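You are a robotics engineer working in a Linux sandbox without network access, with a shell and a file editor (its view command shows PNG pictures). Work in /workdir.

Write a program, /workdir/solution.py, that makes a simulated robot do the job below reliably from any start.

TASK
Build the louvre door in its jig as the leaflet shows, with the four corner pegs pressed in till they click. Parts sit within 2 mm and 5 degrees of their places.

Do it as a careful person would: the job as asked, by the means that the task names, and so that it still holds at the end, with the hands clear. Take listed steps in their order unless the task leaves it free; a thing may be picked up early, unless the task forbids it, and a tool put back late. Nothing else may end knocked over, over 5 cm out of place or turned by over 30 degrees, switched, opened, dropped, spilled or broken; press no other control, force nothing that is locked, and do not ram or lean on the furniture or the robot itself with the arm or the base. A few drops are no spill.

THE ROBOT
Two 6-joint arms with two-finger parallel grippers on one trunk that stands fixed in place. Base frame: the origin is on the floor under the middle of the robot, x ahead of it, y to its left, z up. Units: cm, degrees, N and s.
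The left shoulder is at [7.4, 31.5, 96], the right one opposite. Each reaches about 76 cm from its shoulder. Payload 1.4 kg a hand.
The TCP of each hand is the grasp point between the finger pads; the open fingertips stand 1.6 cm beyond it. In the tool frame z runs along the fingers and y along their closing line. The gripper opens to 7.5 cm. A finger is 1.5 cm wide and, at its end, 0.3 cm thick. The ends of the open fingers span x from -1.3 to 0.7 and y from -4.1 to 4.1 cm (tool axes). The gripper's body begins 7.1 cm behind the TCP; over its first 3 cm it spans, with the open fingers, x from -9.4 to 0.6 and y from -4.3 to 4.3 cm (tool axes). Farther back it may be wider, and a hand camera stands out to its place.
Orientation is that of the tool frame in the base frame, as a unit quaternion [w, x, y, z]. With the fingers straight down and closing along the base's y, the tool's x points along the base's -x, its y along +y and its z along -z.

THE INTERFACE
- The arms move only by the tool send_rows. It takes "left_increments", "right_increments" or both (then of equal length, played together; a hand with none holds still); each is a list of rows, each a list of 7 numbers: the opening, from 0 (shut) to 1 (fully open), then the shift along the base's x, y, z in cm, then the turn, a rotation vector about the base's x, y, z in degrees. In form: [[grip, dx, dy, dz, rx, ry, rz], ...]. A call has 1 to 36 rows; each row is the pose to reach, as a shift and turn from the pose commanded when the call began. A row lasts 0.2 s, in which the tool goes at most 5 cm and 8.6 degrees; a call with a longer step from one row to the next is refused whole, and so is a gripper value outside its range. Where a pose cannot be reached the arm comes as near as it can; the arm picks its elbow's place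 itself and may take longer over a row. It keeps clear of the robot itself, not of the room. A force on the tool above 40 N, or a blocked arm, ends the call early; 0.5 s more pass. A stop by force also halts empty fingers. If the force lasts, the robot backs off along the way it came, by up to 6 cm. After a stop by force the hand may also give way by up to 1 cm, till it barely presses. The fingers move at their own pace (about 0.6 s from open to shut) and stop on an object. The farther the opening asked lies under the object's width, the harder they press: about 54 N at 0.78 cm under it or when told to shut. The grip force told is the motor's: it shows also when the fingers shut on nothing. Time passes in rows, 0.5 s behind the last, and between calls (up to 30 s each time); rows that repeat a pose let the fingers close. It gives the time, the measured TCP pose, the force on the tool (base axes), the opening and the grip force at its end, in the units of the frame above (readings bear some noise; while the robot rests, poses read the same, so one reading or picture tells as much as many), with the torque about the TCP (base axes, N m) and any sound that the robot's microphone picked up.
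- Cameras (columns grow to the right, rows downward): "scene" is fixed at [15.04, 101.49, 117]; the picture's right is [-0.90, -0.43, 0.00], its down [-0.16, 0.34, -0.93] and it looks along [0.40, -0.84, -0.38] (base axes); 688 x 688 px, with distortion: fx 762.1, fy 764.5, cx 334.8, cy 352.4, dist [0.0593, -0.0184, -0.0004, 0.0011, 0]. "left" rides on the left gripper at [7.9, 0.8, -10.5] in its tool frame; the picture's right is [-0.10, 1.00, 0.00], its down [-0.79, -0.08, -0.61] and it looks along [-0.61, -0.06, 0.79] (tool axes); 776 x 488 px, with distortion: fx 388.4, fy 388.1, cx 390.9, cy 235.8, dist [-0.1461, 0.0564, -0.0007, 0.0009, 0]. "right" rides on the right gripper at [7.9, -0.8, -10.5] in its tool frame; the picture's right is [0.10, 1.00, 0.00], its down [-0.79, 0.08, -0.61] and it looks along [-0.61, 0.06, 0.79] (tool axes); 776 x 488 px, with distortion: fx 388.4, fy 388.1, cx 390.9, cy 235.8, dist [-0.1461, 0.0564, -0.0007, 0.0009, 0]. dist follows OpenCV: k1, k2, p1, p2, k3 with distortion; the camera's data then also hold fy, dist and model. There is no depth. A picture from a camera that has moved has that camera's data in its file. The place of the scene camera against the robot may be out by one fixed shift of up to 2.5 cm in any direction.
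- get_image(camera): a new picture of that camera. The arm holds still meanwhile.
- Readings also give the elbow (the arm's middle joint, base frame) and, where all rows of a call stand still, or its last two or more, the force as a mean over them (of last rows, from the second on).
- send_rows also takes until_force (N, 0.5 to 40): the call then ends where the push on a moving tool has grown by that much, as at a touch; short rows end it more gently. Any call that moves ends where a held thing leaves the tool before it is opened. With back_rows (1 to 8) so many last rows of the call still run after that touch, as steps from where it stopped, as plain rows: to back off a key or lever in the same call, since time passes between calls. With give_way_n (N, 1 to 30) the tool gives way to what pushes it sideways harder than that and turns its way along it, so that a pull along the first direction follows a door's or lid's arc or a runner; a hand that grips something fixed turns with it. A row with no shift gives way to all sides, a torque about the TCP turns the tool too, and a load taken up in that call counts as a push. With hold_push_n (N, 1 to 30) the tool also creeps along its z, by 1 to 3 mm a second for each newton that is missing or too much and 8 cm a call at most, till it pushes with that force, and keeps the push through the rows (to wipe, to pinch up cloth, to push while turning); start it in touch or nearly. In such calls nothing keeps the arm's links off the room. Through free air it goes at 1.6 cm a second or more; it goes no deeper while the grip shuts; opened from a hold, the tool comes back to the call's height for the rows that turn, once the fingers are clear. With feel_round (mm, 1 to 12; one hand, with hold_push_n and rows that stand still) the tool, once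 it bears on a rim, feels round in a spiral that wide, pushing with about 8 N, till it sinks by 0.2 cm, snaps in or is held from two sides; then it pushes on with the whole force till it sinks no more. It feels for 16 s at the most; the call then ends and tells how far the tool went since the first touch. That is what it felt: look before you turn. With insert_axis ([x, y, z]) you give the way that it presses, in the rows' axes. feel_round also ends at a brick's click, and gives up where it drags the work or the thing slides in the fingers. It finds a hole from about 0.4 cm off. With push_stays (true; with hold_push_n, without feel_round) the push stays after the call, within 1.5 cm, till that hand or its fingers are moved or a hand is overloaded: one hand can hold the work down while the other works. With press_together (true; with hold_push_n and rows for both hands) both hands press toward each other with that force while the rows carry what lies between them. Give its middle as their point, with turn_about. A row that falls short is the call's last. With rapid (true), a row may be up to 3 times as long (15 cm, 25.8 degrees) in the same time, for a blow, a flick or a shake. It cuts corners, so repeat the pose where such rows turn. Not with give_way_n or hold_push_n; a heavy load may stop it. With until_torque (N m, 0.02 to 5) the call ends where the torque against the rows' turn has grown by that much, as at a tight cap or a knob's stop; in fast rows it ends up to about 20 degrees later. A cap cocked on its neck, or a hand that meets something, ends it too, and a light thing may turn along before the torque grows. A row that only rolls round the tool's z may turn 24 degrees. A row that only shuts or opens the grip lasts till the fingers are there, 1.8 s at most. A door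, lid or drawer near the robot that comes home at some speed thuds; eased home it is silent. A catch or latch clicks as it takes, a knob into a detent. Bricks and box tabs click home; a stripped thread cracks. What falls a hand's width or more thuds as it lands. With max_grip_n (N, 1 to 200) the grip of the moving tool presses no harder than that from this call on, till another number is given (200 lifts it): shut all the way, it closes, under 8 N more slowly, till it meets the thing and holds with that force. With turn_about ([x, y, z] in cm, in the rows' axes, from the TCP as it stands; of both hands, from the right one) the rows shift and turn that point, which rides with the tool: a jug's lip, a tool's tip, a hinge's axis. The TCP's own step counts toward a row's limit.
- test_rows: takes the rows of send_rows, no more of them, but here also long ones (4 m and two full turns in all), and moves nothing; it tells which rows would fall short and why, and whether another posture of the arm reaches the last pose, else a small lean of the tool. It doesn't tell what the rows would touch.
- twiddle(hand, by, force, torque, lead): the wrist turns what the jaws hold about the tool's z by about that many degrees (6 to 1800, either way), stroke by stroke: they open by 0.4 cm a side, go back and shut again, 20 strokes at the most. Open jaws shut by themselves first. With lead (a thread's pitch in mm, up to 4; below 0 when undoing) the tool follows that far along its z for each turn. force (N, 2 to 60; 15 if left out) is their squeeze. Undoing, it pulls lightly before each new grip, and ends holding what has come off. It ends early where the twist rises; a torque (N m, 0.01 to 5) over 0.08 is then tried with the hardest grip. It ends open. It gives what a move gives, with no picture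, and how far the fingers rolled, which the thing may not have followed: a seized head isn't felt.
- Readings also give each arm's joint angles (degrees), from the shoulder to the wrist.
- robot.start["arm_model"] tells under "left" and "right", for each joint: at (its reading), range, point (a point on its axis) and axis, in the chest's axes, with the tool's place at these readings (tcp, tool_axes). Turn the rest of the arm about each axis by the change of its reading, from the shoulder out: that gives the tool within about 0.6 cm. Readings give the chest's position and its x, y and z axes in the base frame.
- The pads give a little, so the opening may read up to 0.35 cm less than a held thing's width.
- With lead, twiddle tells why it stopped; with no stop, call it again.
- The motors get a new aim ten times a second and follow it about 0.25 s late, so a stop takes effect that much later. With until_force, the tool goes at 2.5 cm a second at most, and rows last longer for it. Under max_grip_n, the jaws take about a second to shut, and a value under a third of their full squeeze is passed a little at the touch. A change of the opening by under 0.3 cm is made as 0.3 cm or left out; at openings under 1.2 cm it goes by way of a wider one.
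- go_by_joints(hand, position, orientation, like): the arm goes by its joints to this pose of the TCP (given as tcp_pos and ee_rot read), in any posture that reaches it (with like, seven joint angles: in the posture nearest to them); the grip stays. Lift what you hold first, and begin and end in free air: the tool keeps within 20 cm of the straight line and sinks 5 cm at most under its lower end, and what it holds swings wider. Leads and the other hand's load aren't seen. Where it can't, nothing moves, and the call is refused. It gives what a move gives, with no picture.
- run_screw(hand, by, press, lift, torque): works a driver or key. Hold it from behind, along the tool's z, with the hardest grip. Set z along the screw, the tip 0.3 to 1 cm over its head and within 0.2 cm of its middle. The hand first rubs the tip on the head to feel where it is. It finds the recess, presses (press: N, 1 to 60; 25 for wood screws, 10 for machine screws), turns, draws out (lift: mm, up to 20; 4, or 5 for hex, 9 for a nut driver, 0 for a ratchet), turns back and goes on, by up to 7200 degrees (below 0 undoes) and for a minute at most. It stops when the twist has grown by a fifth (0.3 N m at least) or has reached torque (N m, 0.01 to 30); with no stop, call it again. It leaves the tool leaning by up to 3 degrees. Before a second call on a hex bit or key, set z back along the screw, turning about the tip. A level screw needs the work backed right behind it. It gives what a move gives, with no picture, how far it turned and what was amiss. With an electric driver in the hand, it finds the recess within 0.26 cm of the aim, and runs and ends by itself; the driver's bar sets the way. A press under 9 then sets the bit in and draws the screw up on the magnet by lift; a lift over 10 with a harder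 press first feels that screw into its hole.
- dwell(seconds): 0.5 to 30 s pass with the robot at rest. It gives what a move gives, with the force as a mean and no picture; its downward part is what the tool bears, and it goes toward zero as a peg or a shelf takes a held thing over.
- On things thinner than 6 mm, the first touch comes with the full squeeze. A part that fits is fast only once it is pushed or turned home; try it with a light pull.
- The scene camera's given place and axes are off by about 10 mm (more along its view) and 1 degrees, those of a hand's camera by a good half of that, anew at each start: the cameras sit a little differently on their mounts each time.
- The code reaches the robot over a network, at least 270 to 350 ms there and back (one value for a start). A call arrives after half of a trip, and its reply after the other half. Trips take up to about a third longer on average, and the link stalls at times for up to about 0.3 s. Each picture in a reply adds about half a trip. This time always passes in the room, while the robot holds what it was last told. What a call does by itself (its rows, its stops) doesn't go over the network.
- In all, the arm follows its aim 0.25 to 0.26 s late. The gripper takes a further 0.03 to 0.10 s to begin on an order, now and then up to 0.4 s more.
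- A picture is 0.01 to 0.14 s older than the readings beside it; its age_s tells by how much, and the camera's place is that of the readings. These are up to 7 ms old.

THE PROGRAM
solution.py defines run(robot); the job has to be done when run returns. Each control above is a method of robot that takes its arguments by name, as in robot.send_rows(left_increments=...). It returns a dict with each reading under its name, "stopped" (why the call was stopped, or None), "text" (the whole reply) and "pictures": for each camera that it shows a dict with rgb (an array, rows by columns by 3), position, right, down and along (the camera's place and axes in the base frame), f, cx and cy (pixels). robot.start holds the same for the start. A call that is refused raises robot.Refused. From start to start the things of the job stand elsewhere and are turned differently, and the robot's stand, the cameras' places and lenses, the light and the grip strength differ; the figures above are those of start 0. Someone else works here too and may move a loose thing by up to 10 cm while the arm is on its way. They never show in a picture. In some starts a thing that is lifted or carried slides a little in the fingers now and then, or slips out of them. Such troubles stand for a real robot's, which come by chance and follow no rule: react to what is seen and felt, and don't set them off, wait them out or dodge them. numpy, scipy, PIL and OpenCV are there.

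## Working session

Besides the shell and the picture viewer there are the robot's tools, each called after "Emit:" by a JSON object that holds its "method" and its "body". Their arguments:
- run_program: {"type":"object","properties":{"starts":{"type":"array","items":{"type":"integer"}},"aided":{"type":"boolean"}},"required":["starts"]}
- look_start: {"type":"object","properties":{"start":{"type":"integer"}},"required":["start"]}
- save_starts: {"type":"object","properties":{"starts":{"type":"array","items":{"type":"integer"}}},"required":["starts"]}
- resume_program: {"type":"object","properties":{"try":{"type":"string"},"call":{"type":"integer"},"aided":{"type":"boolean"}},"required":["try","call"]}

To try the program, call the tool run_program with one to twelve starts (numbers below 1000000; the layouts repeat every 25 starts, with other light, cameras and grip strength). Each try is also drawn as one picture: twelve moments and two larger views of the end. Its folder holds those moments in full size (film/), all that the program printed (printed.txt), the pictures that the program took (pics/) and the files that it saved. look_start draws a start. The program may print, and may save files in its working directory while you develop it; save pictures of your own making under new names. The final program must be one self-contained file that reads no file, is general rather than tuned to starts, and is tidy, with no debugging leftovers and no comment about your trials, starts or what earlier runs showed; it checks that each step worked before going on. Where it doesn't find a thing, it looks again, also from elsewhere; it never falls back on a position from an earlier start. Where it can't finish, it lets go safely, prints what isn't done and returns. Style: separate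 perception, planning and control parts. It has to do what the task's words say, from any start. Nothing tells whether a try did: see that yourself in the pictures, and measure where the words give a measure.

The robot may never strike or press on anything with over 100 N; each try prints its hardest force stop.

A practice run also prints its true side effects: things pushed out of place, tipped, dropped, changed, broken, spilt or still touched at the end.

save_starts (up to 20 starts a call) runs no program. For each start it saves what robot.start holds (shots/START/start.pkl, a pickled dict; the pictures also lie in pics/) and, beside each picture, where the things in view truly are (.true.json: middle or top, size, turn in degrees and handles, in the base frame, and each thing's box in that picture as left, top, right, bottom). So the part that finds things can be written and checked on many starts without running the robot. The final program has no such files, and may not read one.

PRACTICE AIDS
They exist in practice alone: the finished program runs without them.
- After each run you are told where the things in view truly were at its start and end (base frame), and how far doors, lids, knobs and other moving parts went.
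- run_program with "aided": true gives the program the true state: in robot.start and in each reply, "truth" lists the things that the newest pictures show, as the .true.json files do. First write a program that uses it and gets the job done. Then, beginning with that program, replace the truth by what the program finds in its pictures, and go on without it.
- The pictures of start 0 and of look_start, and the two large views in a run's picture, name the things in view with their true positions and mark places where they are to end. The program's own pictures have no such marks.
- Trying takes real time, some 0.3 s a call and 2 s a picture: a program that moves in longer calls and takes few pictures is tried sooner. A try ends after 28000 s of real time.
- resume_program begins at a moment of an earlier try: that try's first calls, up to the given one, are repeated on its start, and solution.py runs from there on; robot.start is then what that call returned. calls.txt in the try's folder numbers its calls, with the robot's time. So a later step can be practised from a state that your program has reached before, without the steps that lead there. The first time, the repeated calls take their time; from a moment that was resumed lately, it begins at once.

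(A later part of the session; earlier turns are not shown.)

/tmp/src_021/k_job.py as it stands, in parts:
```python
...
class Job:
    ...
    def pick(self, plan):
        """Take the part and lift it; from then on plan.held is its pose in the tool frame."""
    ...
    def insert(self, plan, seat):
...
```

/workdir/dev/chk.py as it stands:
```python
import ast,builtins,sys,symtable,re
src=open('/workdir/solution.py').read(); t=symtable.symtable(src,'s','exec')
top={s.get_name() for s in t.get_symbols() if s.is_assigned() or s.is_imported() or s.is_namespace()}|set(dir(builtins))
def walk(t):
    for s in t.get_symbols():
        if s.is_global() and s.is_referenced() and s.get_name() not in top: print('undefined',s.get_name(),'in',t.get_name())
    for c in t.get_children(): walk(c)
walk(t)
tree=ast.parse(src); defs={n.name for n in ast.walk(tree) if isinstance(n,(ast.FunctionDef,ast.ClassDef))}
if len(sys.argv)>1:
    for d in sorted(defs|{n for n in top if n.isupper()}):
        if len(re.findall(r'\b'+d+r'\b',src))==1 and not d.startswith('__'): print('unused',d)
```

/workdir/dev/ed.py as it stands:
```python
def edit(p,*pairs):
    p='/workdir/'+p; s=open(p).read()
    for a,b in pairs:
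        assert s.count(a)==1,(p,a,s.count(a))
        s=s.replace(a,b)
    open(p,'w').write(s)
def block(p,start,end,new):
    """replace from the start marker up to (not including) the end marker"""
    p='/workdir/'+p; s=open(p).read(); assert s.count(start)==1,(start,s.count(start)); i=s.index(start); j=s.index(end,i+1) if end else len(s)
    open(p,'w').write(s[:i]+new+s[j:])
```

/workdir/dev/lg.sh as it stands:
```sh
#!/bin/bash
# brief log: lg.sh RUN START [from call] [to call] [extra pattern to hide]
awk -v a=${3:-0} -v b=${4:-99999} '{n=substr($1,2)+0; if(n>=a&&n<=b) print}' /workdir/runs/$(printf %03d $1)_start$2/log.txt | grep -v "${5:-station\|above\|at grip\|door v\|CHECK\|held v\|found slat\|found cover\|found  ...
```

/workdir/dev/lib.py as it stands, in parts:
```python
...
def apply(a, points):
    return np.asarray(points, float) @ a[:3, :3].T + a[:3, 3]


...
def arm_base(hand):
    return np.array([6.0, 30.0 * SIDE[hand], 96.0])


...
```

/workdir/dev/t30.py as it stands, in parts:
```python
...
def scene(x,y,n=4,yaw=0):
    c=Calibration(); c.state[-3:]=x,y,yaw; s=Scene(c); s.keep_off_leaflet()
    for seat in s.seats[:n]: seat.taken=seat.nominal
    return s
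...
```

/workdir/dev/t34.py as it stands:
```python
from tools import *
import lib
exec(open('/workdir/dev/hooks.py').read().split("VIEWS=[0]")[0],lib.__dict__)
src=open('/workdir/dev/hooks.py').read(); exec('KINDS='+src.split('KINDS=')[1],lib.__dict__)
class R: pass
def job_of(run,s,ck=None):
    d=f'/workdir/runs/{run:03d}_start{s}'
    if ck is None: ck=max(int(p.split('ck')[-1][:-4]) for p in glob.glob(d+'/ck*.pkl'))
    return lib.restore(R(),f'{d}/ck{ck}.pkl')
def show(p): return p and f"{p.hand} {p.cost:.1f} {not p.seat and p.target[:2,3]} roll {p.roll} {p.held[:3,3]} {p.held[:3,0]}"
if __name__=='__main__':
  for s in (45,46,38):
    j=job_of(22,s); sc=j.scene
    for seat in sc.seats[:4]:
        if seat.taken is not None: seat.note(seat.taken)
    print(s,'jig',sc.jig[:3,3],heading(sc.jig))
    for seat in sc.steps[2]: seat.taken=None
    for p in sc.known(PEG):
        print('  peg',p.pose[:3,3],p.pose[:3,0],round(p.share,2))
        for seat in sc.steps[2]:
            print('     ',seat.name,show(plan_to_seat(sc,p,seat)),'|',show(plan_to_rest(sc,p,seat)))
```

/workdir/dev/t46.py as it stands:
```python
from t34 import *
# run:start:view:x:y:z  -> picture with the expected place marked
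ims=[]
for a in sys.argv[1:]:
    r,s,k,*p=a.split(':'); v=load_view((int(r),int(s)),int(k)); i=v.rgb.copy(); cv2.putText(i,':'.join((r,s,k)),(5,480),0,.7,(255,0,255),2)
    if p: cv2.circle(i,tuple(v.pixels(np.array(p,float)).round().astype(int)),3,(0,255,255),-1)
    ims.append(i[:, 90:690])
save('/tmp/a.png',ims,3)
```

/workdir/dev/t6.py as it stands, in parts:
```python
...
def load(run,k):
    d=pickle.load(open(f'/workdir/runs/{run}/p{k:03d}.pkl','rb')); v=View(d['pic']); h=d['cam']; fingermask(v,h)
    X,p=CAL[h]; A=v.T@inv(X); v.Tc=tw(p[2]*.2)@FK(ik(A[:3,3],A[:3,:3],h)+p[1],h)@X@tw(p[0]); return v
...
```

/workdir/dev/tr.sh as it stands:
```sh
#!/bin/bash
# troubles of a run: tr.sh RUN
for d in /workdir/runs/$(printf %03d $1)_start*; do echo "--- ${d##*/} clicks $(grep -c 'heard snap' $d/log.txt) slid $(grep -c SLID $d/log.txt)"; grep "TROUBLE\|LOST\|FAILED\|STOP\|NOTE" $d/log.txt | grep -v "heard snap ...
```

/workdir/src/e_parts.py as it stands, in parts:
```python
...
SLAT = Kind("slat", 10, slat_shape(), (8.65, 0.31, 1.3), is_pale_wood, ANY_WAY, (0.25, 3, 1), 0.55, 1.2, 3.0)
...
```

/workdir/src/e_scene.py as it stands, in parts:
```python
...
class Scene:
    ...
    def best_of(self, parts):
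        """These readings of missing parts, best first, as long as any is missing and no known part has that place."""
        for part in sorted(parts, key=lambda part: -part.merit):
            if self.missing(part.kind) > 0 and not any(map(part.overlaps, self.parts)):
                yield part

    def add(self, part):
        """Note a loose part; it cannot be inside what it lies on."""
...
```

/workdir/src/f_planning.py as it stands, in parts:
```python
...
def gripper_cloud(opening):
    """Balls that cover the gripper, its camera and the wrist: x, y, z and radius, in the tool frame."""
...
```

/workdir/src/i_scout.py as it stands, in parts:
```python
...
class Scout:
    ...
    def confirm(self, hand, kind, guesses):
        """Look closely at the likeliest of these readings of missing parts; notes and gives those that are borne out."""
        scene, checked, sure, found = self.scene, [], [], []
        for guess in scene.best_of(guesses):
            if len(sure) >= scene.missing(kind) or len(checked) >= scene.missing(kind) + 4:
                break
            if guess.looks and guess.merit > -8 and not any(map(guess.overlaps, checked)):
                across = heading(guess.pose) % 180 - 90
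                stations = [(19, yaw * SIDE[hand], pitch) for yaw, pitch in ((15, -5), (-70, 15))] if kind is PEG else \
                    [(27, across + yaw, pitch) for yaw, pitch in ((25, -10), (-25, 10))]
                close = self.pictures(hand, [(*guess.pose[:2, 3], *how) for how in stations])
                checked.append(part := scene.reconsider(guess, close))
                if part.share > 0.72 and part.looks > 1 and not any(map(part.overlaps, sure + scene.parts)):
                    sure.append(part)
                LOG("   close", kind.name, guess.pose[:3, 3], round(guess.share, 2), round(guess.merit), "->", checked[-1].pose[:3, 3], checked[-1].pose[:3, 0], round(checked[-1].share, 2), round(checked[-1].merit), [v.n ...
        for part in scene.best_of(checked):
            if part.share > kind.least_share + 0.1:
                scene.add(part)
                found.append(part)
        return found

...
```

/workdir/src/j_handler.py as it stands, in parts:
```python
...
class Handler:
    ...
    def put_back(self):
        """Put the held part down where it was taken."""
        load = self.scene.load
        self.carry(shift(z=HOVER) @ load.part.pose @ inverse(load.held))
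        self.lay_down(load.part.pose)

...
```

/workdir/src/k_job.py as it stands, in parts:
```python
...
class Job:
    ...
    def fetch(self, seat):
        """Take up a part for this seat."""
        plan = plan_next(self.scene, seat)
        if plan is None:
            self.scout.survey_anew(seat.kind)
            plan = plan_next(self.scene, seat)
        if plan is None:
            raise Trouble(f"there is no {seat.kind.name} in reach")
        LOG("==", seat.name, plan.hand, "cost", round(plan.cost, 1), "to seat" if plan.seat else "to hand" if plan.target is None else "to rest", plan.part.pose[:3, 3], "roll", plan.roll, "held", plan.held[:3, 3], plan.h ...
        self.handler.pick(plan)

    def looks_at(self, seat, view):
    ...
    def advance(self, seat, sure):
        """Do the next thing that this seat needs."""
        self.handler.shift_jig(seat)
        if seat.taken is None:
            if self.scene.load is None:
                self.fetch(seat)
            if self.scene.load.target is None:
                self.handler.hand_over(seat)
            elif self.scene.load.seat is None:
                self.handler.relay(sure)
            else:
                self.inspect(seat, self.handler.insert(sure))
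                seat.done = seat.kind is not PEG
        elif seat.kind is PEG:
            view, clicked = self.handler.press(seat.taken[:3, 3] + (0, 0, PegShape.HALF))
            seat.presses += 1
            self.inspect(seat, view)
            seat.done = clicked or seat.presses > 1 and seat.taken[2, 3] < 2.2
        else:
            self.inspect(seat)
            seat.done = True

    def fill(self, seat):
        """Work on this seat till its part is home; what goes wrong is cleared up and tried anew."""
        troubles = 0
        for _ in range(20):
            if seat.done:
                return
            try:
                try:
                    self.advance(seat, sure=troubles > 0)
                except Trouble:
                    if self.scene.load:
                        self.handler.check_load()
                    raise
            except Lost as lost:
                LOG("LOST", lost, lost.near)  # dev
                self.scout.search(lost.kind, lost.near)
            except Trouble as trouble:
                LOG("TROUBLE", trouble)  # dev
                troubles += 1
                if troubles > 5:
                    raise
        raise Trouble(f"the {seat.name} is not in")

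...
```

```bash
cd /workdir; cat > /tmp/e.py <<'EOF'
import sys; sys.path.insert(0,'/workdir/dev')
from ed import *
edit('src/k_job.py',
("""        self.handler.pick(plan)
""","""        taken_from = plan.part.pose
        self.handler.pick(plan)
        if seat.kind is SLAT and plan.seat and plan.cost > 7 and np.linalg.norm((plan.part.pose - taken_from)[:2, 3]) > 2.5:
            self.handler.put_back()  # into a handier slot of the rack, for a better grip
"""),
("""            if self.scene.load is None:
                self.fetch(seat)
            if self.scene.load.target is None:""","""            if self.scene.load is None:
                self.fetch(seat)
            elif self.scene.load.target is None:"""),
("for _ in range(20):","for _ in range(40):"))
EOF
python3 /tmp/e.py; dev/lg.sh 47 177 53 53 "xxx" | grep found | cut -c1-90;  dev/lg.sh 47 177 840 885 "station\|above\|at grip\|door v\|CHECK\|either\|in seat" | head -20; dev/lg.sh 47 177 470 530 "station\|above\|at grip\|door v\|CHECK\|either\|in seat\|press" | head; dev/lg.sh 47 199 510 570 "station\|above\|at grip\|door v\|CHECK\|either\|in seat\|press" | head -12
```

```text
[53] found cover strip [43.23 61.41 76.62] yaw 7 tilt 2 share 0.76
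[53] found cover strip [43.89 55.56 76.66] yaw 7 tilt 1 share 0.67
[53] found slat [49.56 44.31 76.56] yaw 97 tilt 1 share 0.71
[53] found slat [46.48 43.92 76.55] yaw 97 tilt 0 share 0.71
[53] found slat [33.94 42.4 76.44] yaw 97 tilt 0 share 0.71
[53] found slat [55.87 45.04 76.57] yaw 97 tilt 1 share 0.73
[53] found slat [30.99 42.06 76.48] yaw 97 tilt 0 share 0.66
[53] found slat [52.88 44.65 76.45] yaw 97 tilt 0 share 0.67
[53] found slat [43.32 43.63 76.65] yaw 97 tilt 0 share 0.64
[53] found slat [39.66 43.41 76.55] yaw 97 tilt 1 share 0.64
[841] held v205 n=41 s=0.65 [-0.07 0.03 0.03 0.37 -0.1 -0.1 ] 
[850] strained v206 n=640 s=0.88 [ 0.19 -0.1 -0.19 0.1 -0.13 0.06]
[850] DEPTH slat 8 -0.05 0.12
[856] RESULT slat 8 v208 (68, 1.0, ([-0.01, -0.03, -0.01, -0.04, 0.08, -0.07]), (0.05))
[864] TROUBLE there is no slat in reach
[872] found slat [58.28 44.87 76.41] yaw 97 tilt 1 share 0.62
[872] == slat 9 left cost 2.9 to seat [58.28 44.87 76.41] roll 10 held [-3. -0.12 1.49] [ 1. -0. 0.09]
[874] part v217 111 0.74 [ 0.09 -0.76 0.11 -0.93 0.16 0.07]
[878] light width 0.52 [-0.15 -0.23 0.24 0.54 0.1 -0.12]
[885] held v219 n=39 s=0.63 [ 0.08 -0.03 0.03 -0.4 0.15 -0.06] 
[470] RESULT near left peg v113 (26, 0.74, ([ 1.55, -0.03, -0.09, 0.08, -1.76, 0.24]), (-0.21))
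[495] close peg [65.39 -9.56 74.46] 0.63 62 -> [65.47 -9.57 74.49] [0.5 0.87 0.03] 0.51 11 [124, 125]
[499] close peg [70.76 -9.32 75.01] 0.58 22 -> [70.8 -8.88 75.43] [-0.85 0.07 -0.51] 0.18 -24 [126, 127]
[499] TROUBLE there is no peg in reach
[523] close peg [65.47 -9.51 74.46] 0.65 68 -> [65.51 -9.87 74.64] [-0.51 -0.86 -0.02] 0.74 48 [138, 139]
[523] found peg [65.51 -9.87 74.64] yaw -121 tilt 1 share 0.74
[523] == near right peg right cost 19.1 to rest [65.51 -9.87 74.64] roll -12 held [0.08 0.05 1.7 ] [ 0.82 -0. -0.57]
[525] part v140 26 0.46 [ 0.08 -0.18 0.06 -0.06 0.15 -0.25]
[532] close peg [ 37.73 -44.47 74.71] 0.74 76 -> [ 37.98 -44.8 74.41] [-0.81 -0.56 -0.18] 0.54 13 [124, 125]
[536] close peg [ 17.46 -42.74 75.08] 0.53 6 -> [ 17.26 -42.74 75.04] [1. 0.01 0.03] 0.37 -4 [126, 127]
[540] close peg [ 56.45 -18.95 75.21] 0.43 -4 -> [ 56.95 -19.21 75.48] [-0.52 0.66 -0.54] 0.25 -32 [128, 129]
[540] TROUBLE there is no peg in reach
[564] close peg [ 37.72 -44.45 74.73] 0.74 82 -> [ 37.91 -44.78 74.52] [-0.81 -0.59 -0.03] 0.59 19 [140, 141]
[568] close peg [ 17.46 -42.76 74.81] 0.49 4 -> [ 17.28 -42.96 74.9 ] [-0.97 0.04 -0.23] 0.37 -4 [142, 143]
[568] found peg [ 37.91 -44.78 74.52] yaw -144 tilt 2 share 0.59
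[568] == near right peg right cost 11.5 to rest [ 37.91 -44.78 74.52] roll 0 held [ 0.03 -0. 1.2 ] [ 1. -0. 0.09]
[570] part v144 28 0.72 [ 0.02 -0.11 0.25 0.03 -0.06 0.61]
```

```bash
cd /workdir; grep -h "close peg" runs/04[1257]_start*/log.txt | sed 's/[][]/ /g' | awk '{if ($(NF-3)>0.42 && $(NF-3)<0.62) print $4,$5,$6,"|",$7,$8,"->",$10,$11,$12,"|",$(NF-3),$(NF-2)}' | column -c 200; cd dev; python3 t46.py 47:177:124:65.5:-9.6:74.5 47:177:125:65.5:-9.6:74.5 47:199:124:37.9:-44.8:74.5 47:199:125:37.9:-44.8:74.5
```

```text
bash: column: command not found
```

View /tmp/a.png

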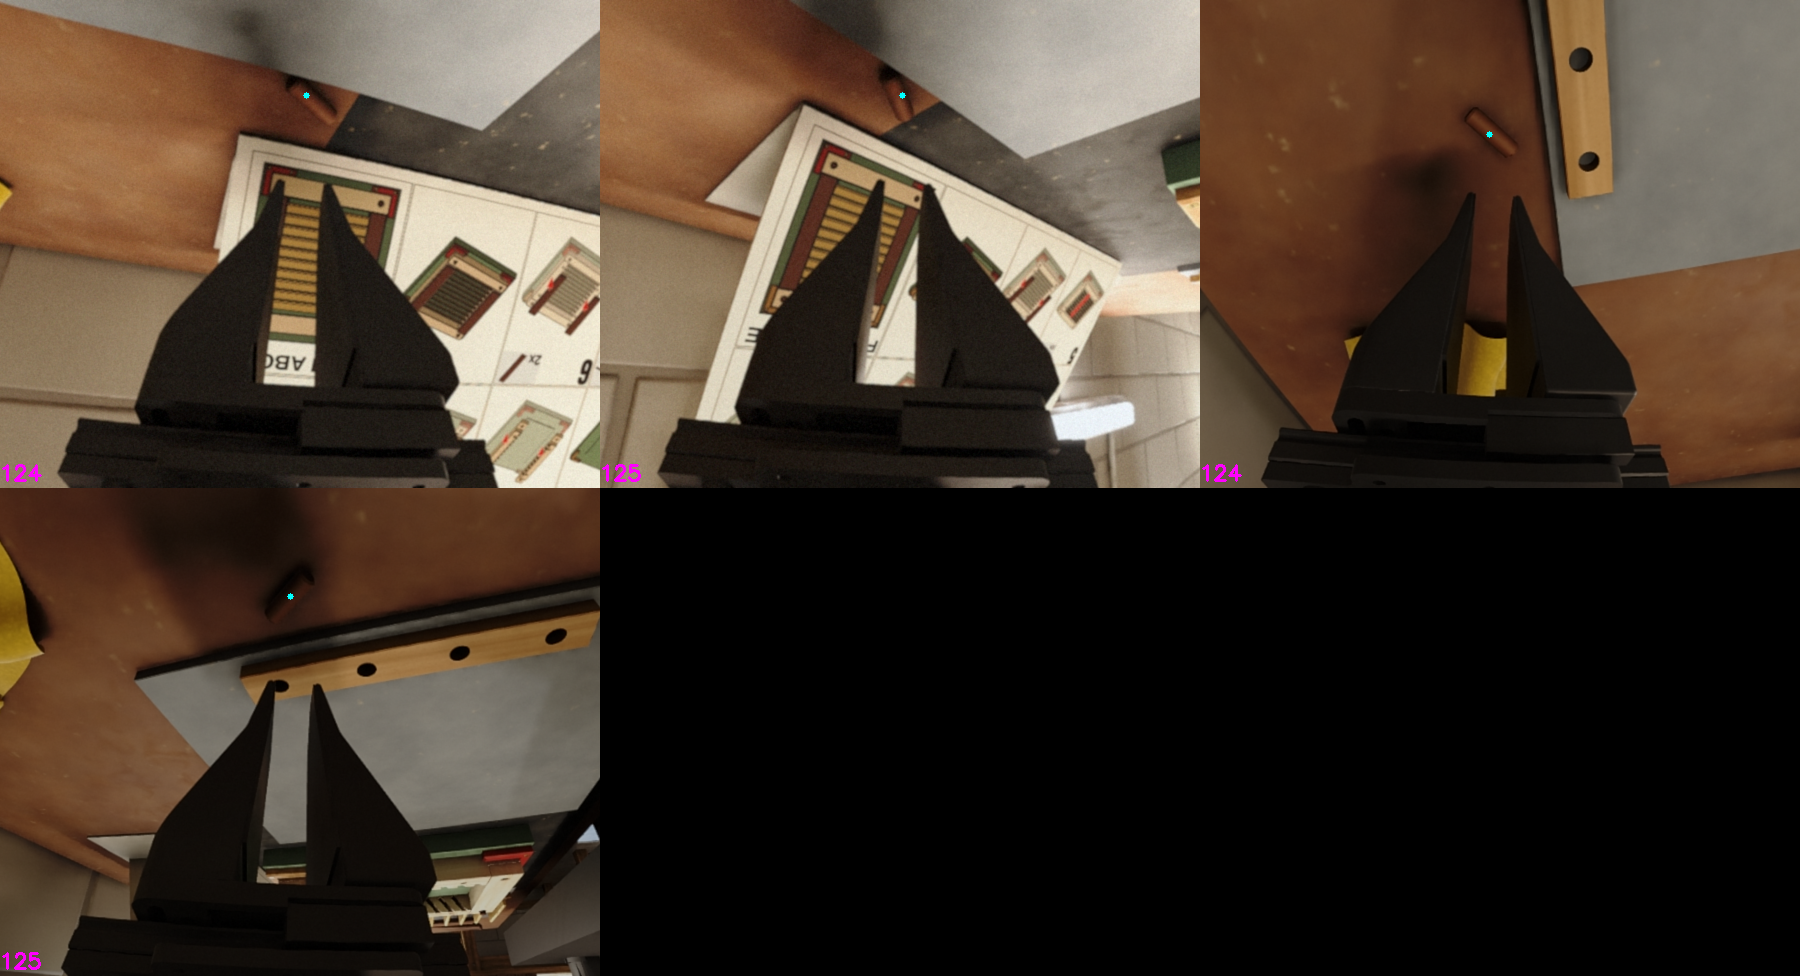

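```bash
cd /workdir; for f in runs/04[1257]_start*/log.txt; do grep -h "close peg" $f | sed 's/[][]/ /g' | awk -v s=${f:14:3} '{if ($(NF-3)>0.44 && $(NF-3)<0.62) printf "%s (%.0f,%.0f,%.1f) %s %s > %s %s; ", s,$10,$11,$12,$7,$8,$(NF-3),$(NF-2)}'; done
```

```text
152 (62,-35,75.8) 0.61 52 > 0.5 8; 167 (36,-37,74.6) 0.44 0 > 0.58 19; 167 (49,1,77.6) 0.67 32 > 0.45 1; 182 (30,-24,74.0) 0.49 10 > 0.55 11; 182 (31,-25,74.1) 0.45 1 > 0.61 22; 182 (27,-49,75.2) 0.62 16 > 0.46 2; 182 (27,-54,75.0) 0.62 16 > 0.5 8; 182 (27,-46,75.5) 0.62 13 > 0.47 4; 177 (65,-10,74.7) 0.64 57 > 0.55 17; 177 (71,-10,75.3) 0.55 19 > 0.59 15; 177 (65,-10,74.5) 0.63 62 > 0.51 11; 183 (38,-35,74.5) 0.59 45 > 0.59 24; 199 (38,-45,74.7) 0.69 65 > 0.51 10; 199 (38,-45,74.4) 0.74 76 > 0.54 13; 199 (38,-45,74.5) 0.74 82 > 0.59 19; 
```

```bash
cd /workdir; cat > /tmp/e.py <<'EOF'
import sys; sys.path.insert(0,'/workdir/dev')
from ed import *
edit('src/i_scout.py',
("scene, checked, sure, found = self.scene, [], [], []","scene, checked, likely, sure, found = self.scene, [], [], [], []"),
("""                if part.share > 0.72 and part.looks > 1 and not""","""                firm = guess.share > kind.least_share + 0.11 and guess.merit > 40
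                if part.share > kind.least_share + (-0.03 if firm else 0.1):
                    likely.append(part)
                if part.share > 0.72 and part.looks > 1 and not"""),
("""        for part in scene.best_of(checked):
            if part.share > kind.least_share + 0.1:
                scene.add(part)
                found.append(part)
""","""        for part in scene.best_of(likely):
            scene.add(part)
            found.append(part)
"""))
EOF
python3 /tmp/e.py; dev/build.sh dev/hooks.py dev/x8.py; python3 dev/chk.py; rm -rf /tmp/src_048; cp -r src /tmp/src_048; df -h /workdir | tail -1
```

```text
/dev/vda        252G   13G   69G  16% /
```

Emit:
{"method": "run_program", "body": {"starts": [194,195,196,197,198,208], "aided": true}}

```text
start 194: the program ran to its end; ended at 1611 s after 868 calls; force stops 0; side effects: none; picture: runs/048_start194/film.png
truly, at the start (base frame, cm): louvre jig middle [42.5, 14.0, 75.8], turned -90.0 degrees; left slotted stile middle [42.2, -4.5, 76.3], turned -92.0 degrees; lapped rail middle [43.9, -20.3, 76.3], turned -8.0 degrees; cover strip middle [30.7, 58.0, 75.6], turned -125.0 degrees; right slotted stile middle [42.0, -10.9, 76.3], turned -92.0 degrees; lapped rail middle [34.7, -36.9, 75.4], turned -10.0 degrees; cover strip middle [54.3, 52.7, 75.6], turned -87.0 degrees; louvre slat middle [28.5, 39.4, 76.4], turned -87.0 degrees; louvre slat middle [31.6, 39.6, 76.4], turned -87.0 degrees; louvre slat middle [34.7, 39.7, 76.4], turned -87.0 degrees; louvre slat middle [37.8, 39.9, 76.4], turned -87.0 degrees; louvre slat middle [40.9, 40.1, 76.4], turned -87.0 degrees; louvre slat middle [44.0, 40.2, 76.4], turned -87.0 degrees; louvre slat middle [47.1, 40.4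, 76.4], turned -87.0 degrees; louvre slat middle [50.2, 40.6, 76.4], turned -87.0 degrees; louvre slat middle [53.3, 40.7, 76.4], turned -87.0 degrees
truly, at the end (base frame, cm): louvre jig middle [39.0, 14.7, 75.8], turned -87.0 degrees; left slotted stile middle [38.5, 24.4, 78.0], turned -87.0 degrees; lapped rail middle [26.3, 14.1, 78.0], turned 93.0 degrees; cover strip middle [38.5, 24.4, 79.4], turned -87.0 degrees; right slotted stile middle [39.5, 5.0, 78.0], turned -87.0 degrees; lapped rail middle [51.7, 15.3, 78.0], turned -87.0 degrees; cover strip middle [39.5, 5.0, 79.4], turned -87.0 degrees; louvre slat middle [30.0, 14.3, 78.2], turned 93.0 degrees; louvre slat middle [48.0, 15.2, 78.2], turned 93.0 degrees; louvre slat middle [46.0, 15.0, 78.2], turned 93.0 degrees; louvre slat middle [44.0, 15.0, 78.2], turned 93.0 degrees; louvre slat middle [42.0, 14.8, 78.2], turned 93.0 degrees; louvre slat middle [40.0, 14.7, 78.2], turned 93.0 degrees; louvre slat middle [38.0, 14.6, 78.2], turned 93.0 degrees; louvre slat middle [36.0, 14.6, 78.2], turned 93.0 degrees; louvre slat middle [34.0, 14.5, 78.2], turned -87.0 degrees

start 195: the program ran to its end; ended at 1545 s after 819 calls; force stops 0; side effects: none; picture: runs/048_start195/film.png
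truly, at the start (base frame, cm): louvre jig middle [37.5, 9.0, 75.8], turned -90.0 degrees; left slotted stile middle [37.0, -11.1, 76.3], turned -88.0 degrees; lapped rail middle [37.4, -24.1, 76.3], turned 2.0 degrees; cover strip middle [38.7, 54.8, 76.0], turned -91.0 degrees; right slotted stile middle [37.2, -17.5, 76.3], turned -88.0 degrees; lapped rail middle [37.6, -30.5, 76.3], turned 2.0 degrees; cover strip middle [38.6, 49.0, 76.0], turned -91.0 degrees; louvre slat middle [24.3, 37.4, 76.4], turned -91.0 degrees; louvre slat middle [27.4, 37.3, 76.4], turned -91.0 degrees; louvre slat middle [30.5, 37.3, 76.4], turned -91.0 degrees; louvre slat middle [33.6, 37.2, 76.4], turned -91.0 degrees; louvre slat middle [36.7, 37.1, 76.4], turned -91.0 degrees; louvre slat middle [39.8, 37.0, 76.4], turned -91.0 degrees; louvre slat middle [42.9, 37.0, 76.4], turned -91.0 degrees; louvre slat middle [46.0, 36.9, 76.4], turned -91.0 degrees; louvre slat middle [49.1, 36.8, 76.4], turned -91.0 degrees
truly, at the end (base frame, cm): louvre jig middle [41.3, 8.9, 75.8], turned -90.0 degrees; left slotted stile middle [41.3, 18.6, 78.0], turned -90.0 degrees; lapped rail middle [28.6, 8.8, 78.0], turned 90.0 degrees; cover strip middle [41.4, -0.8, 79.4], turned -90.0 degrees; right slotted stile middle [41.4, -0.8, 78.0], turned -90.0 degrees; lapped rail middle [54.0, 9.0, 78.0], turned -90.0 degrees; cover strip middle [41.3, 18.6, 79.4], turned -90.0 degrees; louvre slat middle [32.3, 8.9, 78.2], turned 90.0 degrees; louvre slat middle [50.3, 8.9, 78.2], turned 90.0 degrees; louvre slat middle [48.3, 8.9, 78.2], turned 90.0 degrees; louvre slat middle [46.3, 8.9, 78.2], turned 90.0 degrees; louvre slat middle [44.3, 8.9, 78.2], turned 90.0 degrees; louvre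 slat middle [42.3, 8.9, 78.2], turned 90.0 degrees; louvre slat middle [40.3, 8.9, 78.2], turned 90.0 degrees; louvre slat middle [38.3, 8.9, 78.2], turned 90.0 degrees; louvre slat middle [36.3, 8.8, 78.2], turned 90.0 degrees

start 196: the program ran to its end; ended at 1733 s after 923 calls; force stops 0; side effects: none; picture: runs/048_start196/film.png
truly, at the start (base frame, cm): louvre jig middle [42.5, 14.0, 75.8], turned -90.0 degrees; left slotted stile middle [41.1, -5.1, 76.3], turned -90.0 degrees; lapped rail middle [41.1, -18.1, 76.3], turned 0.0 degrees; cover strip middle [40.2, 60.6, 76.0], turned -90.0 degrees; right slotted stile middle [41.1, -11.5, 76.3], turned -90.0 degrees; lapped rail middle [41.1, -24.5, 76.3], turned 0.0 degrees; cover strip middle [40.2, 54.8, 76.0], turned -90.0 degrees; louvre slat middle [26.2, 43.0, 76.4], turned -90.0 degrees; louvre slat middle [29.3, 43.0, 76.4], turned -90.0 degrees; louvre slat middle [32.4, 42.9, 76.4], turned -90.0 degrees; louvre slat middle [35.5, 42.9, 76.4], turned -90.0 degrees; louvre slat middle [38.6, 42.9, 76.4], turned -90.0 degrees; louvre slat middle [41.7, 42.9, 76.4], turned -90.0 degrees; louvre slat middle [44.8, 42.8, 76.4], turned -90.0 degrees; louvre slat middle [47.9, 42.8, 76.4], turned -90.0 degrees; louvre slat middle [51.0, 42.8, 76.4], turned -90.0 degrees
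truly, at the end (base frame, cm): louvre jig middle [39.9, 14.7, 75.8], turned -88.0 degrees; left slotted stile middle [39.6, 24.4, 78.0], turned -88.0 degrees; lapped rail middle [27.2, 14.3, 78.0], turned 92.0 degrees; cover strip middle [40.2, 5.0, 79.4], turned -88.0 degrees; right slotted stile middle [40.2, 5.0, 78.0], turned -88.0 degrees; lapped rail middle [52.6, 15.2, 78.0], turned -88.0 degrees; cover strip middle [39.5, 24.4, 79.4], turned -88.0 degrees; louvre slat middle [30.9, 14.4, 78.2], turned 92.0 degrees; louvre slat middle [48.9, 15.0, 78.2], turned 92.0 degrees; louvre slat middle [46.9, 14.9, 78.2], turned 92.0 degrees; louvre slat middle [44.9, 14.9, 78.2], turned 92.0 degrees; louvre slat middle [42.9, 14.9, 78.2], turned 92.0 degrees; louvre slat middle [40.9, 14.7, 78.2], turned 92.0 degrees; louvre slat middle [38.9, 14.7, 78.2], turned 92.0 degrees; louvre slat middle [36.9, 14.6, 78.2], turned 92.0 degrees; louvre slat middle [34.9, 14.5, 78.2], turned 92.0 degrees

start 197: the program ran to its end; ended at 528 s after 237 calls; force stops 0; side effects: none; picture: runs/048_start197/film.png
truly, at the start (base frame, cm): louvre jig middle [37.5, 9.0, 75.8], turned -90.0 degrees; left slotted stile middle [35.9, -12.0, 76.3], turned -90.0 degrees; lapped rail middle [35.9, -25.0, 76.3], turned 0.0 degrees; cover strip middle [35.9, 52.4, 76.0], turned -86.0 degrees; right slotted stile middle [35.9, -18.4, 76.3], turned -90.0 degrees; lapped rail middle [35.9, -31.4, 76.3], turned 0.0 degrees; cover strip middle [36.3, 46.7, 76.0], turned -86.0 degrees; louvre slat middle [23.2, 33.8, 76.4], turned -86.0 degrees; louvre slat middle [26.3, 34.0, 76.4], turned -86.0 degrees; louvre slat middle [29.4, 34.2, 76.4], turned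 -86.0 degrees; louvre slat middle [32.4, 34.5, 76.4], turned -86.0 degrees; louvre slat middle [35.5, 34.7, 76.4], turned -86.0 degrees; louvre slat middle [38.6, 34.9, 76.4], turned -86.0 degrees; louvre slat middle [41.7, 35.1, 76.4], turned -86.0 degrees; louvre slat middle [44.8, 35.3, 76.4], turned -86.0 degrees; louvre slat middle [47.9, 35.5, 76.4], turned -86.0 degrees
truly, at the end (base frame, cm): louvre jig middle [37.5, 9.0, 75.8], turned -90.0 degrees; left slotted stile middle [37.5, 18.7, 78.0], turned -90.0 degrees; lapped rail middle [24.8, 9.0, 78.0], turned 90.0 degrees; cover strip middle [35.9, 52.4, 76.0], turned -86.0 degrees; right slotted stile middle [37.5, -0.7, 78.0], turned -90.0 degrees; lapped rail middle [50.2, 9.0, 78.0], turned -90.0 degrees; cover strip middle [36.3, 46.7, 76.0], turned -86.0 degrees; louvre slat middle [23.2, 33.8, 76.4], turned -86.0 degrees; louvre slat middle [26.3, 34.0, 76.4], turned -86.0 degrees; louvre slat middle [29.4, 34.2, 76.4], turned -86.0 degrees; louvre slat middle [32.4, 34.5, 76.4], turned -86.0 degrees; louvre slat middle [35.5, 34.7, 76.4], turned -86.0 degrees; louvre slat middle [38.6, 34.9, 76.4], turned -86.0 degrees; louvre slat middle [41.7, 35.1, 76.4], turned -86.0 degrees; louvre slat middle [44.8, 35.3, 76.4], turned -86.0 degrees; louvre slat middle [47.9, 35.5, 76.4], turned -86.0 degrees
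FAILED the arm was stopped on its way

start 198: the program ran to its end; ended at 1595 s after 863 calls; force stops 0; side effects: none; picture: runs/048_start198/film.png
truly, at the start (base frame, cm): louvre jig middle [47.5, 14.0, 75.8], turned -90.0 degrees; left slotted stile middle [48.3, -4.4, 76.3], turned -90.0 degrees; lapped rail middle [48.4, -17.4, 76.3], turned 0.0 degrees; cover strip middle [53.1, 58.1, 76.0], turned 102.0 degrees; right slotted stile middle [48.3, -10.8, 76.3], turned -90.0 degrees; lapped rail middle [48.4, -23.8, 76.3], turned 0.0 degrees; cover strip middle [46.5, 51.5, 76.0], turned -86.0 degrees; louvre slat middle [33.4, 38.7, 76.4], turned -86.0 degrees; louvre slat middle [36.4, 38.9, 76.4], turned -86.0 degrees; louvre slat middle [39.5, 39.1, 76.4], turned -86.0 degrees; louvre slat middle [42.6, 39.3, 76.4], turned -86.0 degrees; louvre slat middle [45.7, 39.5, 76.4], turned -86.0 degrees; louvre slat middle [48.8, 39.7, 76.4], turned -86.0 degrees; louvre slat middle [51.9, 39.9, 76.4], turned -86.0 degrees; louvre slat middle [55.0, 40.1, 76.4], turned -86.0 degrees; louvre slat middle [58.1, 40.3, 76.4], turned -86.0 degrees
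truly, at the end (base frame, cm): louvre jig middle [40.9, 15.3, 75.8], turned -86.0 degrees; left slotted stile middle [40.2, 25.0, 78.0], turned -86.0 degrees; lapped rail middle [28.2, 14.4, 78.0], turned 94.0 degrees; cover strip middle [41.6, 5.6, 79.4], turned 94.0 degrees; right slotted stile middle [41.6, 5.6, 78.0], turned -86.0 degrees; lapped rail middle [53.6, 16.2, 78.0], turned -86.0 degrees; cover strip middle [40.2, 25.0, 79.4], turned -86.0 degrees; louvre slat middle [31.9, 14.6, 78.2], turned 94.0 degrees; louvre slat middle [49.9, 15.9, 78.2], turned 94.0 degrees; louvre slat middle [47.9, 15.8, 78.2], turned 94.0 degrees; louvre slat middle [45.9, 15.7, 78.2], turned 94.0 degrees; louvre slat middle [43.9, 15.5, 78.2], turned 94.0 degrees; louvre slat middle [41.9, 15.4, 78.2], turned 94.0 degrees; louvre slat middle [39.9, 15.2, 78.2], turned 94.0 degrees; louvre slat middle [37.9, 15.1, 78.2], turned -86.0 degrees; louvre slat middle [35.9, 14.9, 78.2], turned 94.0 degrees

start 208: the program ran to its end; ended at 1484 s after 654 calls; force stops 0; side effects: none; picture: runs/048_start208/film.png
truly, at the start (base frame, cm): louvre jig middle [32.5, 14.0, 75.8], turned -90.0 degrees; left slotted stile middle [32.2, -4.8, 76.3], turned -90.0 degrees; lapped rail middle [32.3, -17.8, 76.3], turned 0.0 degrees; cover strip middle [21.7, 61.1, 74.9], turned -81.0 degrees; right slotted stile middle [32.2, -11.2, 76.3], turned -90.0 degrees; lapped rail middle [32.3, -24.2, 76.3], turned 0.0 degrees; cover strip middle [31.1, 53.0, 76.0], turned -82.0 degrees; louvre slat middle [18.8, 39.3, 76.4], turned -82.0 degrees; louvre slat middle [21.9, 39.8, 76.4], turned -82.0 degrees; louvre slat middle [25.0, 40.2, 76.4], turned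 -82.0 degrees; louvre slat middle [28.1, 40.6, 76.4], turned -82.0 degrees; louvre slat middle [31.1, 41.0, 76.4], turned -82.0 degrees; louvre slat middle [34.2, 41.4, 76.4], turned -82.0 degrees; louvre slat middle [37.3, 41.8, 76.4], turned -82.0 degrees; louvre slat middle [40.3, 42.2, 76.4], turned -82.0 degrees; louvre slat middle [43.4, 42.6, 76.4], turned -82.0 degrees
truly, at the end (base frame, cm): louvre jig middle [36.4, 14.4, 75.8], turned -93.0 degrees; left slotted stile middle [36.9, 24.1, 78.0], turned -93.0 degrees; lapped rail middle [23.7, 15.1, 78.0], turned 87.0 degrees; cover strip middle [21.7, 61.1, 74.9], turned -81.0 degrees; right slotted stile middle [35.8, 4.7, 78.0], turned -93.0 degrees; lapped rail middle [49.0, 13.7, 78.0], turned -94.0 degrees; cover strip middle [31.1, 53.0, 76.0], turned -82.0 degrees; louvre slat middle [18.8, 39.3, 76.4], turned -82.0 degrees; louvre slat middle [21.9, 39.8, 76.4], turned -82.0 degrees; louvre slat middle [25.0, 40.2, 76.4], turned -82.0 degrees; louvre slat middle [28.1, 40.6, 76.4], turned -82.0 degrees; louvre slat middle [31.1, 41.0, 76.4], turned -82.0 degrees; louvre slat middle [34.2, 41.4, 76.4], turned -82.0 degrees; louvre slat middle [37.3, 41.8, 76.4], turned -82.0 degrees; louvre slat middle [40.3, 42.2, 76.4], turned -82.0 degrees; louvre slat middle [43.4, 42.6, 76.4], turned -82.0 degrees
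FAILED the arm was stopped on its way
```

```bash
cd /workdir; dev/tr.sh 48 8; grep -h "NOTE.*reach\|STOP" runs/048_start197/log.txt runs/048_start208/log.txt | sed 's/  */ /g; s/out of reach, approached as far as the arm can//; s/; the commanded pose is now the measured one//' | cut -c1-260 | head -24
```

```text
--- 048_start194 clicks 4 slid 0
[67] NOTE 67 left hand out of reach, approached as far as the arm can row 2 (row 2: the arm would meet the rob
[70] NOTE 70 left hand out of reach, approached as far as the arm can row 2 (row 2: the arm would meet the rob
[137] STOP 137 stopped in row 4 (right hand): the held thing left the tool; the commanded pose is now the meas
[138] LOST a rail was lost [ 41.38 -29.17 85.48]
--- 048_start195 clicks 4 slid 0
[157] LOST a rail was lost [ 37.05 -24.38 76.19]
[704] STOP 704 stopped in row 4 (left hand): the held thing left the tool; the commanded pose is now the measu
[704] LOST a slat was lost [49.41 36.22 81.12]
--- 048_start196 clicks 4 slid 4
[136] STOP 136 stopped in row 4 (right hand): the held thing left the tool; the commanded pose is now the meas
[136] LOST a rail was lost [ 41.41 -24.38 80.82]
--- 048_start197 clicks 0 slid 0
[225] NOTE 225 right hand out of reach, approached as far as the arm can row 9 (row 9: the arm would meet the 
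[226] NOTE 226 right hand out of reach, approached as far as the arm can row 1 (row 1: the arm would meet the 
[226] TROUBLE the arm was stopped on its way
[227] NOTE 227 right hand out of reach, approached as far as the arm can row 1 (row 1: the arm would meet the 
[228] NOTE 228 right hand out of reach, approached as far as the arm can row 1 (row 1: the arm would meet the 
[228] TROUBLE the arm was stopped on its way
[229] NOTE 229 right hand out of reach, approached as far as the arm can row 1 (row 1: the arm would meet the 
[230] NOTE 230 right hand out of reach, approached as far as the arm can row 1 (row 1: the arm would meet the 
--- 048_start198 clicks 4 slid 1
[70] NOTE 70 left hand out of reach, approached as far as the arm can row 2 (row 2: the arm would meet the rob
--- 048_start208 clicks 3 slid 1
[468] LOST a peg was lost [ 18.65 -27.73 75.67]
[504] LOST a peg was lost [56.25 -8.03 79.16]
[555] LOST a peg was lost [57.94 -8.97 77.61]
[576] LOST a peg was lost [49.67 0.93 77.35]
[615] LOST a peg was lost [ 18.66 -25.2 77.27]
[642] NOTE 642 right hand out of reach, approached as far as the arm can row 15 (row 15: the arm would meet th
[643] TROUBLE the arm was stopped on its way
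[644] NOTE 644 right hand out of reach, approached as far as the arm can row 2 (row 2: the arm would meet the 
[225] NOTE 225 right hand  row 9 (row 9: the arm would meet the robot's body; short by 0.5 cm and 4.0 degrees) [20.25, -35.82, 82.17] [-0.003, 0.074, 0.997, 0.011] [-20.2, -3.0, 0.0, 146.7, 36.9, 88.8, -11.7]
[226] NOTE 226 right hand  row 1 (row 1: the arm would meet the robot's body; short by 1.2 cm and 0.0 degrees) [20.16, -35.68, 82.19] [-0.005, 0.074, 0.997, 0.013] [-20.0, -3.0, 0.0, 146.7, 37.2, 88.7, -11.5]
[227] NOTE 227 right hand  row 1 (row 1: the arm would meet the robot's body; short by 0.8 cm and 6.0 degrees) [20.2, -35.66, 82.21] [-0.004, 0.073, 0.997, 0.012] [-19.9, -3.0, 0.0, 146.6, 37.3, 88.7, -11.5]
[228] NOTE 228 right hand  row 1 (row 1: the arm would meet the robot's body; short by 1.6 cm and 0.0 degrees) [20.2, -35.66, 82.22] [-0.004, 0.073, 0.997, 0.012] [-19.9, -3.0, 0.0, 146.6, 37.3, 88.7, -11.5]
[229] NOTE 229 right hand  row 1 (row 1: the arm would meet the robot's body; short by 0.8 cm and 6.0 degrees) [20.24, -35.66, 82.24] [-0.004, 0.073, 0.997, 0.012] [-19.9, -3.1, 0.0, 146.6, 37.3, 88.7, -11.5]
[230] NOTE 230 right hand  row 1 (row 1: the arm would meet the robot's body; short by 1.5 cm and 0.0 degrees) [20.24, -35.66, 82.24] [-0.004, 0.073, 0.997, 0.012] [-19.9, -3.1, 0.0, 146.6, 37.3, 88.7, -11.5]
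[231] NOTE 231 right hand  row 1 (row 1: the arm would meet the robot's body; short by 0.8 cm and 6.0 degrees) [20.25, -35.66, 82.25] [-0.003, 0.073, 0.997, 0.012] [-19.8, -3.1, 0.0, 146.6, 37.3, 88.7, -11.4]
[232] NOTE 232 right hand  row 1 (row 1: the arm would meet the robot's body; short by 1.5 cm and 0.0 degrees) [20.26, -35.66, 82.25] [-0.003, 0.073, 0.997, 0.012] [-19.8, -3.1, 0.0, 146.6, 37.3, 88.7, -11.4]
[233] NOTE 233 right hand  row 1 (row 1: the arm would meet the robot's body; short by 0.8 cm and 6.0 degrees) [20.27, -35.66, 82.26] [-0.003, 0.073, 0.997, 0.012] [-19.8, -3.1, 0.0, 146.6, 37.3, 88.7, -11.4]
[234] NOTE 234 right hand  row 1 (row 1: the arm would meet the robot's body; short by 1.5 cm and 0.0 degrees) [20.27, -35.66, 82.26] [-0.003, 0.073, 0.997, 0.012] [-19.8, -3.1, 0.0, 146.6, 37.3, 88.7, -11.4]
[235] NOTE 235 right hand  row 1 (row 1: the arm would meet the robot's body; short by 0.8 cm and 6.0 degrees) [20.27, -35.65, 82.27] [-0.003, 0.073, 0.997, 0.012] [-19.8, -3.1, 0.0, 146.6, 37.3, 88.7, -11.4]
[236] NOTE 236 right hand  row 1 (row 1: the arm would meet the robot's body; short by 1.5 cm and 0.0 degrees) [20.27, -35.65, 82.27] [-0.003, 0.073, 0.997, 0.012] [-19.8, -3.1, 0.0, 146.6, 37.3, 88.7, -11.4]
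[642] NOTE 642 right hand  row 15 (row 15: the arm would meet the robot's body; short by 0.9 cm and 1.0 degrees) [19.78, -26.67, 81.11] [-0.103, -0.11, 0.989, 0.002] [12.1, 8.8, 0.0, 141.6, 41.3, 88.6, -0.6]
[644] NOTE 644 right hand  row 2 (row 2: the arm would meet the robot's body; short by 1.6 cm and 0.0 degrees) [19.97, -26.86, 82.26] [-0.1, -0.101, 0.99, -0.003] [11.7, 6.7, 0.0, 140.3, 44.5, 89.1, -0.1]
[646] NOTE 646 right hand  row 2 (row 2: the arm would meet the robot's body; short by 2.3 cm and 0.0 degrees) [19.89, -26.94, 82.83] [-0.107, -0.101, 0.989, -0.002] [11.4, 6.3, 0.0, 139.5, 46.5, 89.1, -0.3]
[648] NOTE 648 right hand  row 2 (row 2: the arm would meet the robot's body; short by 1.9 cm and 0.0 degrees) [19.71, -26.77, 82.56] [-0.113, -0.101, 0.988, -0.003] [12.0, 7.2, 0.0, 139.5, 46.2, 89.0, 0.2]
[650] NOTE 650 right hand  row 2 (row 2: the arm would meet the robot's body; short by 2.1 cm and 0.0 degrees) [19.79, -26.7, 82.84] [-0.11, -0.101, 0.989, -0.005] [12.3, 6.4, 0.0, 139.3, 46.8, 89.2, 0.6]
[652] NOTE 652 right hand  row 2 (row 2: the arm would meet the robot's body; short by 2.1 cm and 0.0 degrees) [19.83, -26.85, 82.62] [-0.108, -0.1, 0.989, -0.004] [11.8, 6.7, 0.0, 139.7, 46.0, 89.2, 0.2]
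```

```bash
cd /workdir; grep -h "NOTE.*reach" runs/048_start19[48]/log.txt | sed 's/  */ /g; s/out of reach, approached as far as the arm can//' | cut -c1-260; cd dev; cat > /tmp/t.py <<'EOF'
import sys; sys.path.insert(0,'/workdir/dev')
from t34 import *
import os
cache='/tmp/readings.pkl'
if os.path.exists(cache): R_=pickle.load(open(cache,'rb'))
else:
    R_=[]
    for f in sorted(glob.glob('/workdir/runs/04[1-8]_start*/v*.pkl')):
        d=pickle.load(open(f,'rb')); R_.append((f[14:],d['hand'],d['reading'],d['opening']))
    pickle.dump(R_,open(cache,'wb'))
print(len(R_))
out=[]
for f,h,r,o in R_:
    b=lib.gripper_cloud(round(o,1)); p=apply(r,b[:,:3]); base=lib.arm_base(h)
    d=np.hypot(p[:,0]-base[0],p[:,1]-base[1])-b[:,3]; d[p[:,2]<85]=99; k=d.argmin()
    out.append((d[k],f,h,p[k],b[k],r[:3,3]))
out.sort(key=lambda o:o[0])
for o in out[:16]: print('%.1f'%o[0],*o[1:])
EOF
python3 /tmp/t.py
```

```text
[67] NOTE 67 left hand  row 2 (row 2: the arm would meet the robot's body; short by 0.5 cm and 0.0 degrees) [23.11, 23.62, 78.08] [0.016, 0.722, -0.692, -0.029] [7.1, 3.3, 0.0, 153.7, 26.8, 90.5, 99.6]
[70] NOTE 70 left hand  row 2 (row 2: the arm would meet the robot's body; short by 0.4 cm and 0.0 degrees) [19.37, 23.94, 79.96] [-0.067, -0.698, 0.707, 0.092] [7.4, 0.6, 0.0, 151.6, 40.8, 90.3, 96.8]
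[70] NOTE 70 left hand  row 2 (row 2: the arm would meet the robot's body; short by 0.5 cm and 0.0 degrees) [24.76, 23.19, 78.43] [0.004, 0.716, -0.698, 0.011] [6.4, 2.5, 0.0, 153.7, 23.1, 88.9, 97.9]
6031
5.2 047_start183/v018.pkl right [ 13.16 -31.22 108.13] [  8.3   0.  -11.    2.1] [ 21.39 -30.99  97.08]
5.3 041_start137/v018.pkl right [ 13.12 -31.82 107.6 ] [  8.3   0.  -11.    2.1] [ 21.69 -31.21  96.82]
5.3 042_start158/v018.pkl right [ 13.21 -31.45 108.16] [  8.3   0.  -11.    2.1] [ 21.5  -31.2   97.16]
5.3 048_start208/v018.pkl right [ 13.26 -31.29 108.22] [  8.3   0.  -11.    2.1] [ 21.47 -31.05  97.15]
5.8 045_start166/v018.pkl right [ 13.77 -31.53 107.92] [  8.3   0.  -11.    2.1] [ 22.41 -31.33  97.18]
5.9 047_start192/v018.pkl right [ 13.9  -30.91 107.26] [  8.3   0.  -11.    2.1] [ 22.96 -30.75  96.89]
5.9 045_start167/v018.pkl right [ 13.9  -31.22 107.24] [  8.3   0.  -11.    2.1] [ 23.01 -31.09  96.9 ]
5.9 042_start157/v151.pkl right [ 13.83 -31.82  96.28] [  8.3   0.  -11.    2.1] [ 22.46 -26.09  87.21]
6.0 041_start136/v018.pkl right [ 14.1  -30.02 108.29] [  8.3   0.  -11.    2.1] [ 22.06 -30.61  97.06]
6.0 048_start208/v176.pkl right [ 13.68 -32.62  95.59] [  8.3   0.  -11.    2.1] [ 22.86 -26.83  87.1 ]
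6.2 042_start157/v159.pkl right [ 14.13 -31.59  96.1 ] [  8.3   0.  -11.    2.1] [ 22.76 -25.89  86.99]
6.2 042_start157/v155.pkl right [ 14.23 -31.34  96.22] [  8.3   0.  -11.    2.1] [ 22.84 -25.61  87.12]
6.3 047_start183/v089.pkl right [ 14.21 -28.2   94.79] [  8.3   0.  -11.    2.1] [ 19.02 -26.99  81.93]
6.3 048_start196/v018.pkl right [ 14.38 -31.03 108.08] [  8.3   0.  -11.    2.1] [ 22.41 -30.77  96.89]
6.4 047_start183/v341.pkl left [ 14.4   30.94 104.06] [  8.3   0.  -11.    2.1] [22.58 30.79 92.97]
6.4 047_start183/v342.pkl left [ 12.89  34.99 109.84] [  8.3   0.  -11.    2.1] [20.46 37.76 98.66]
```

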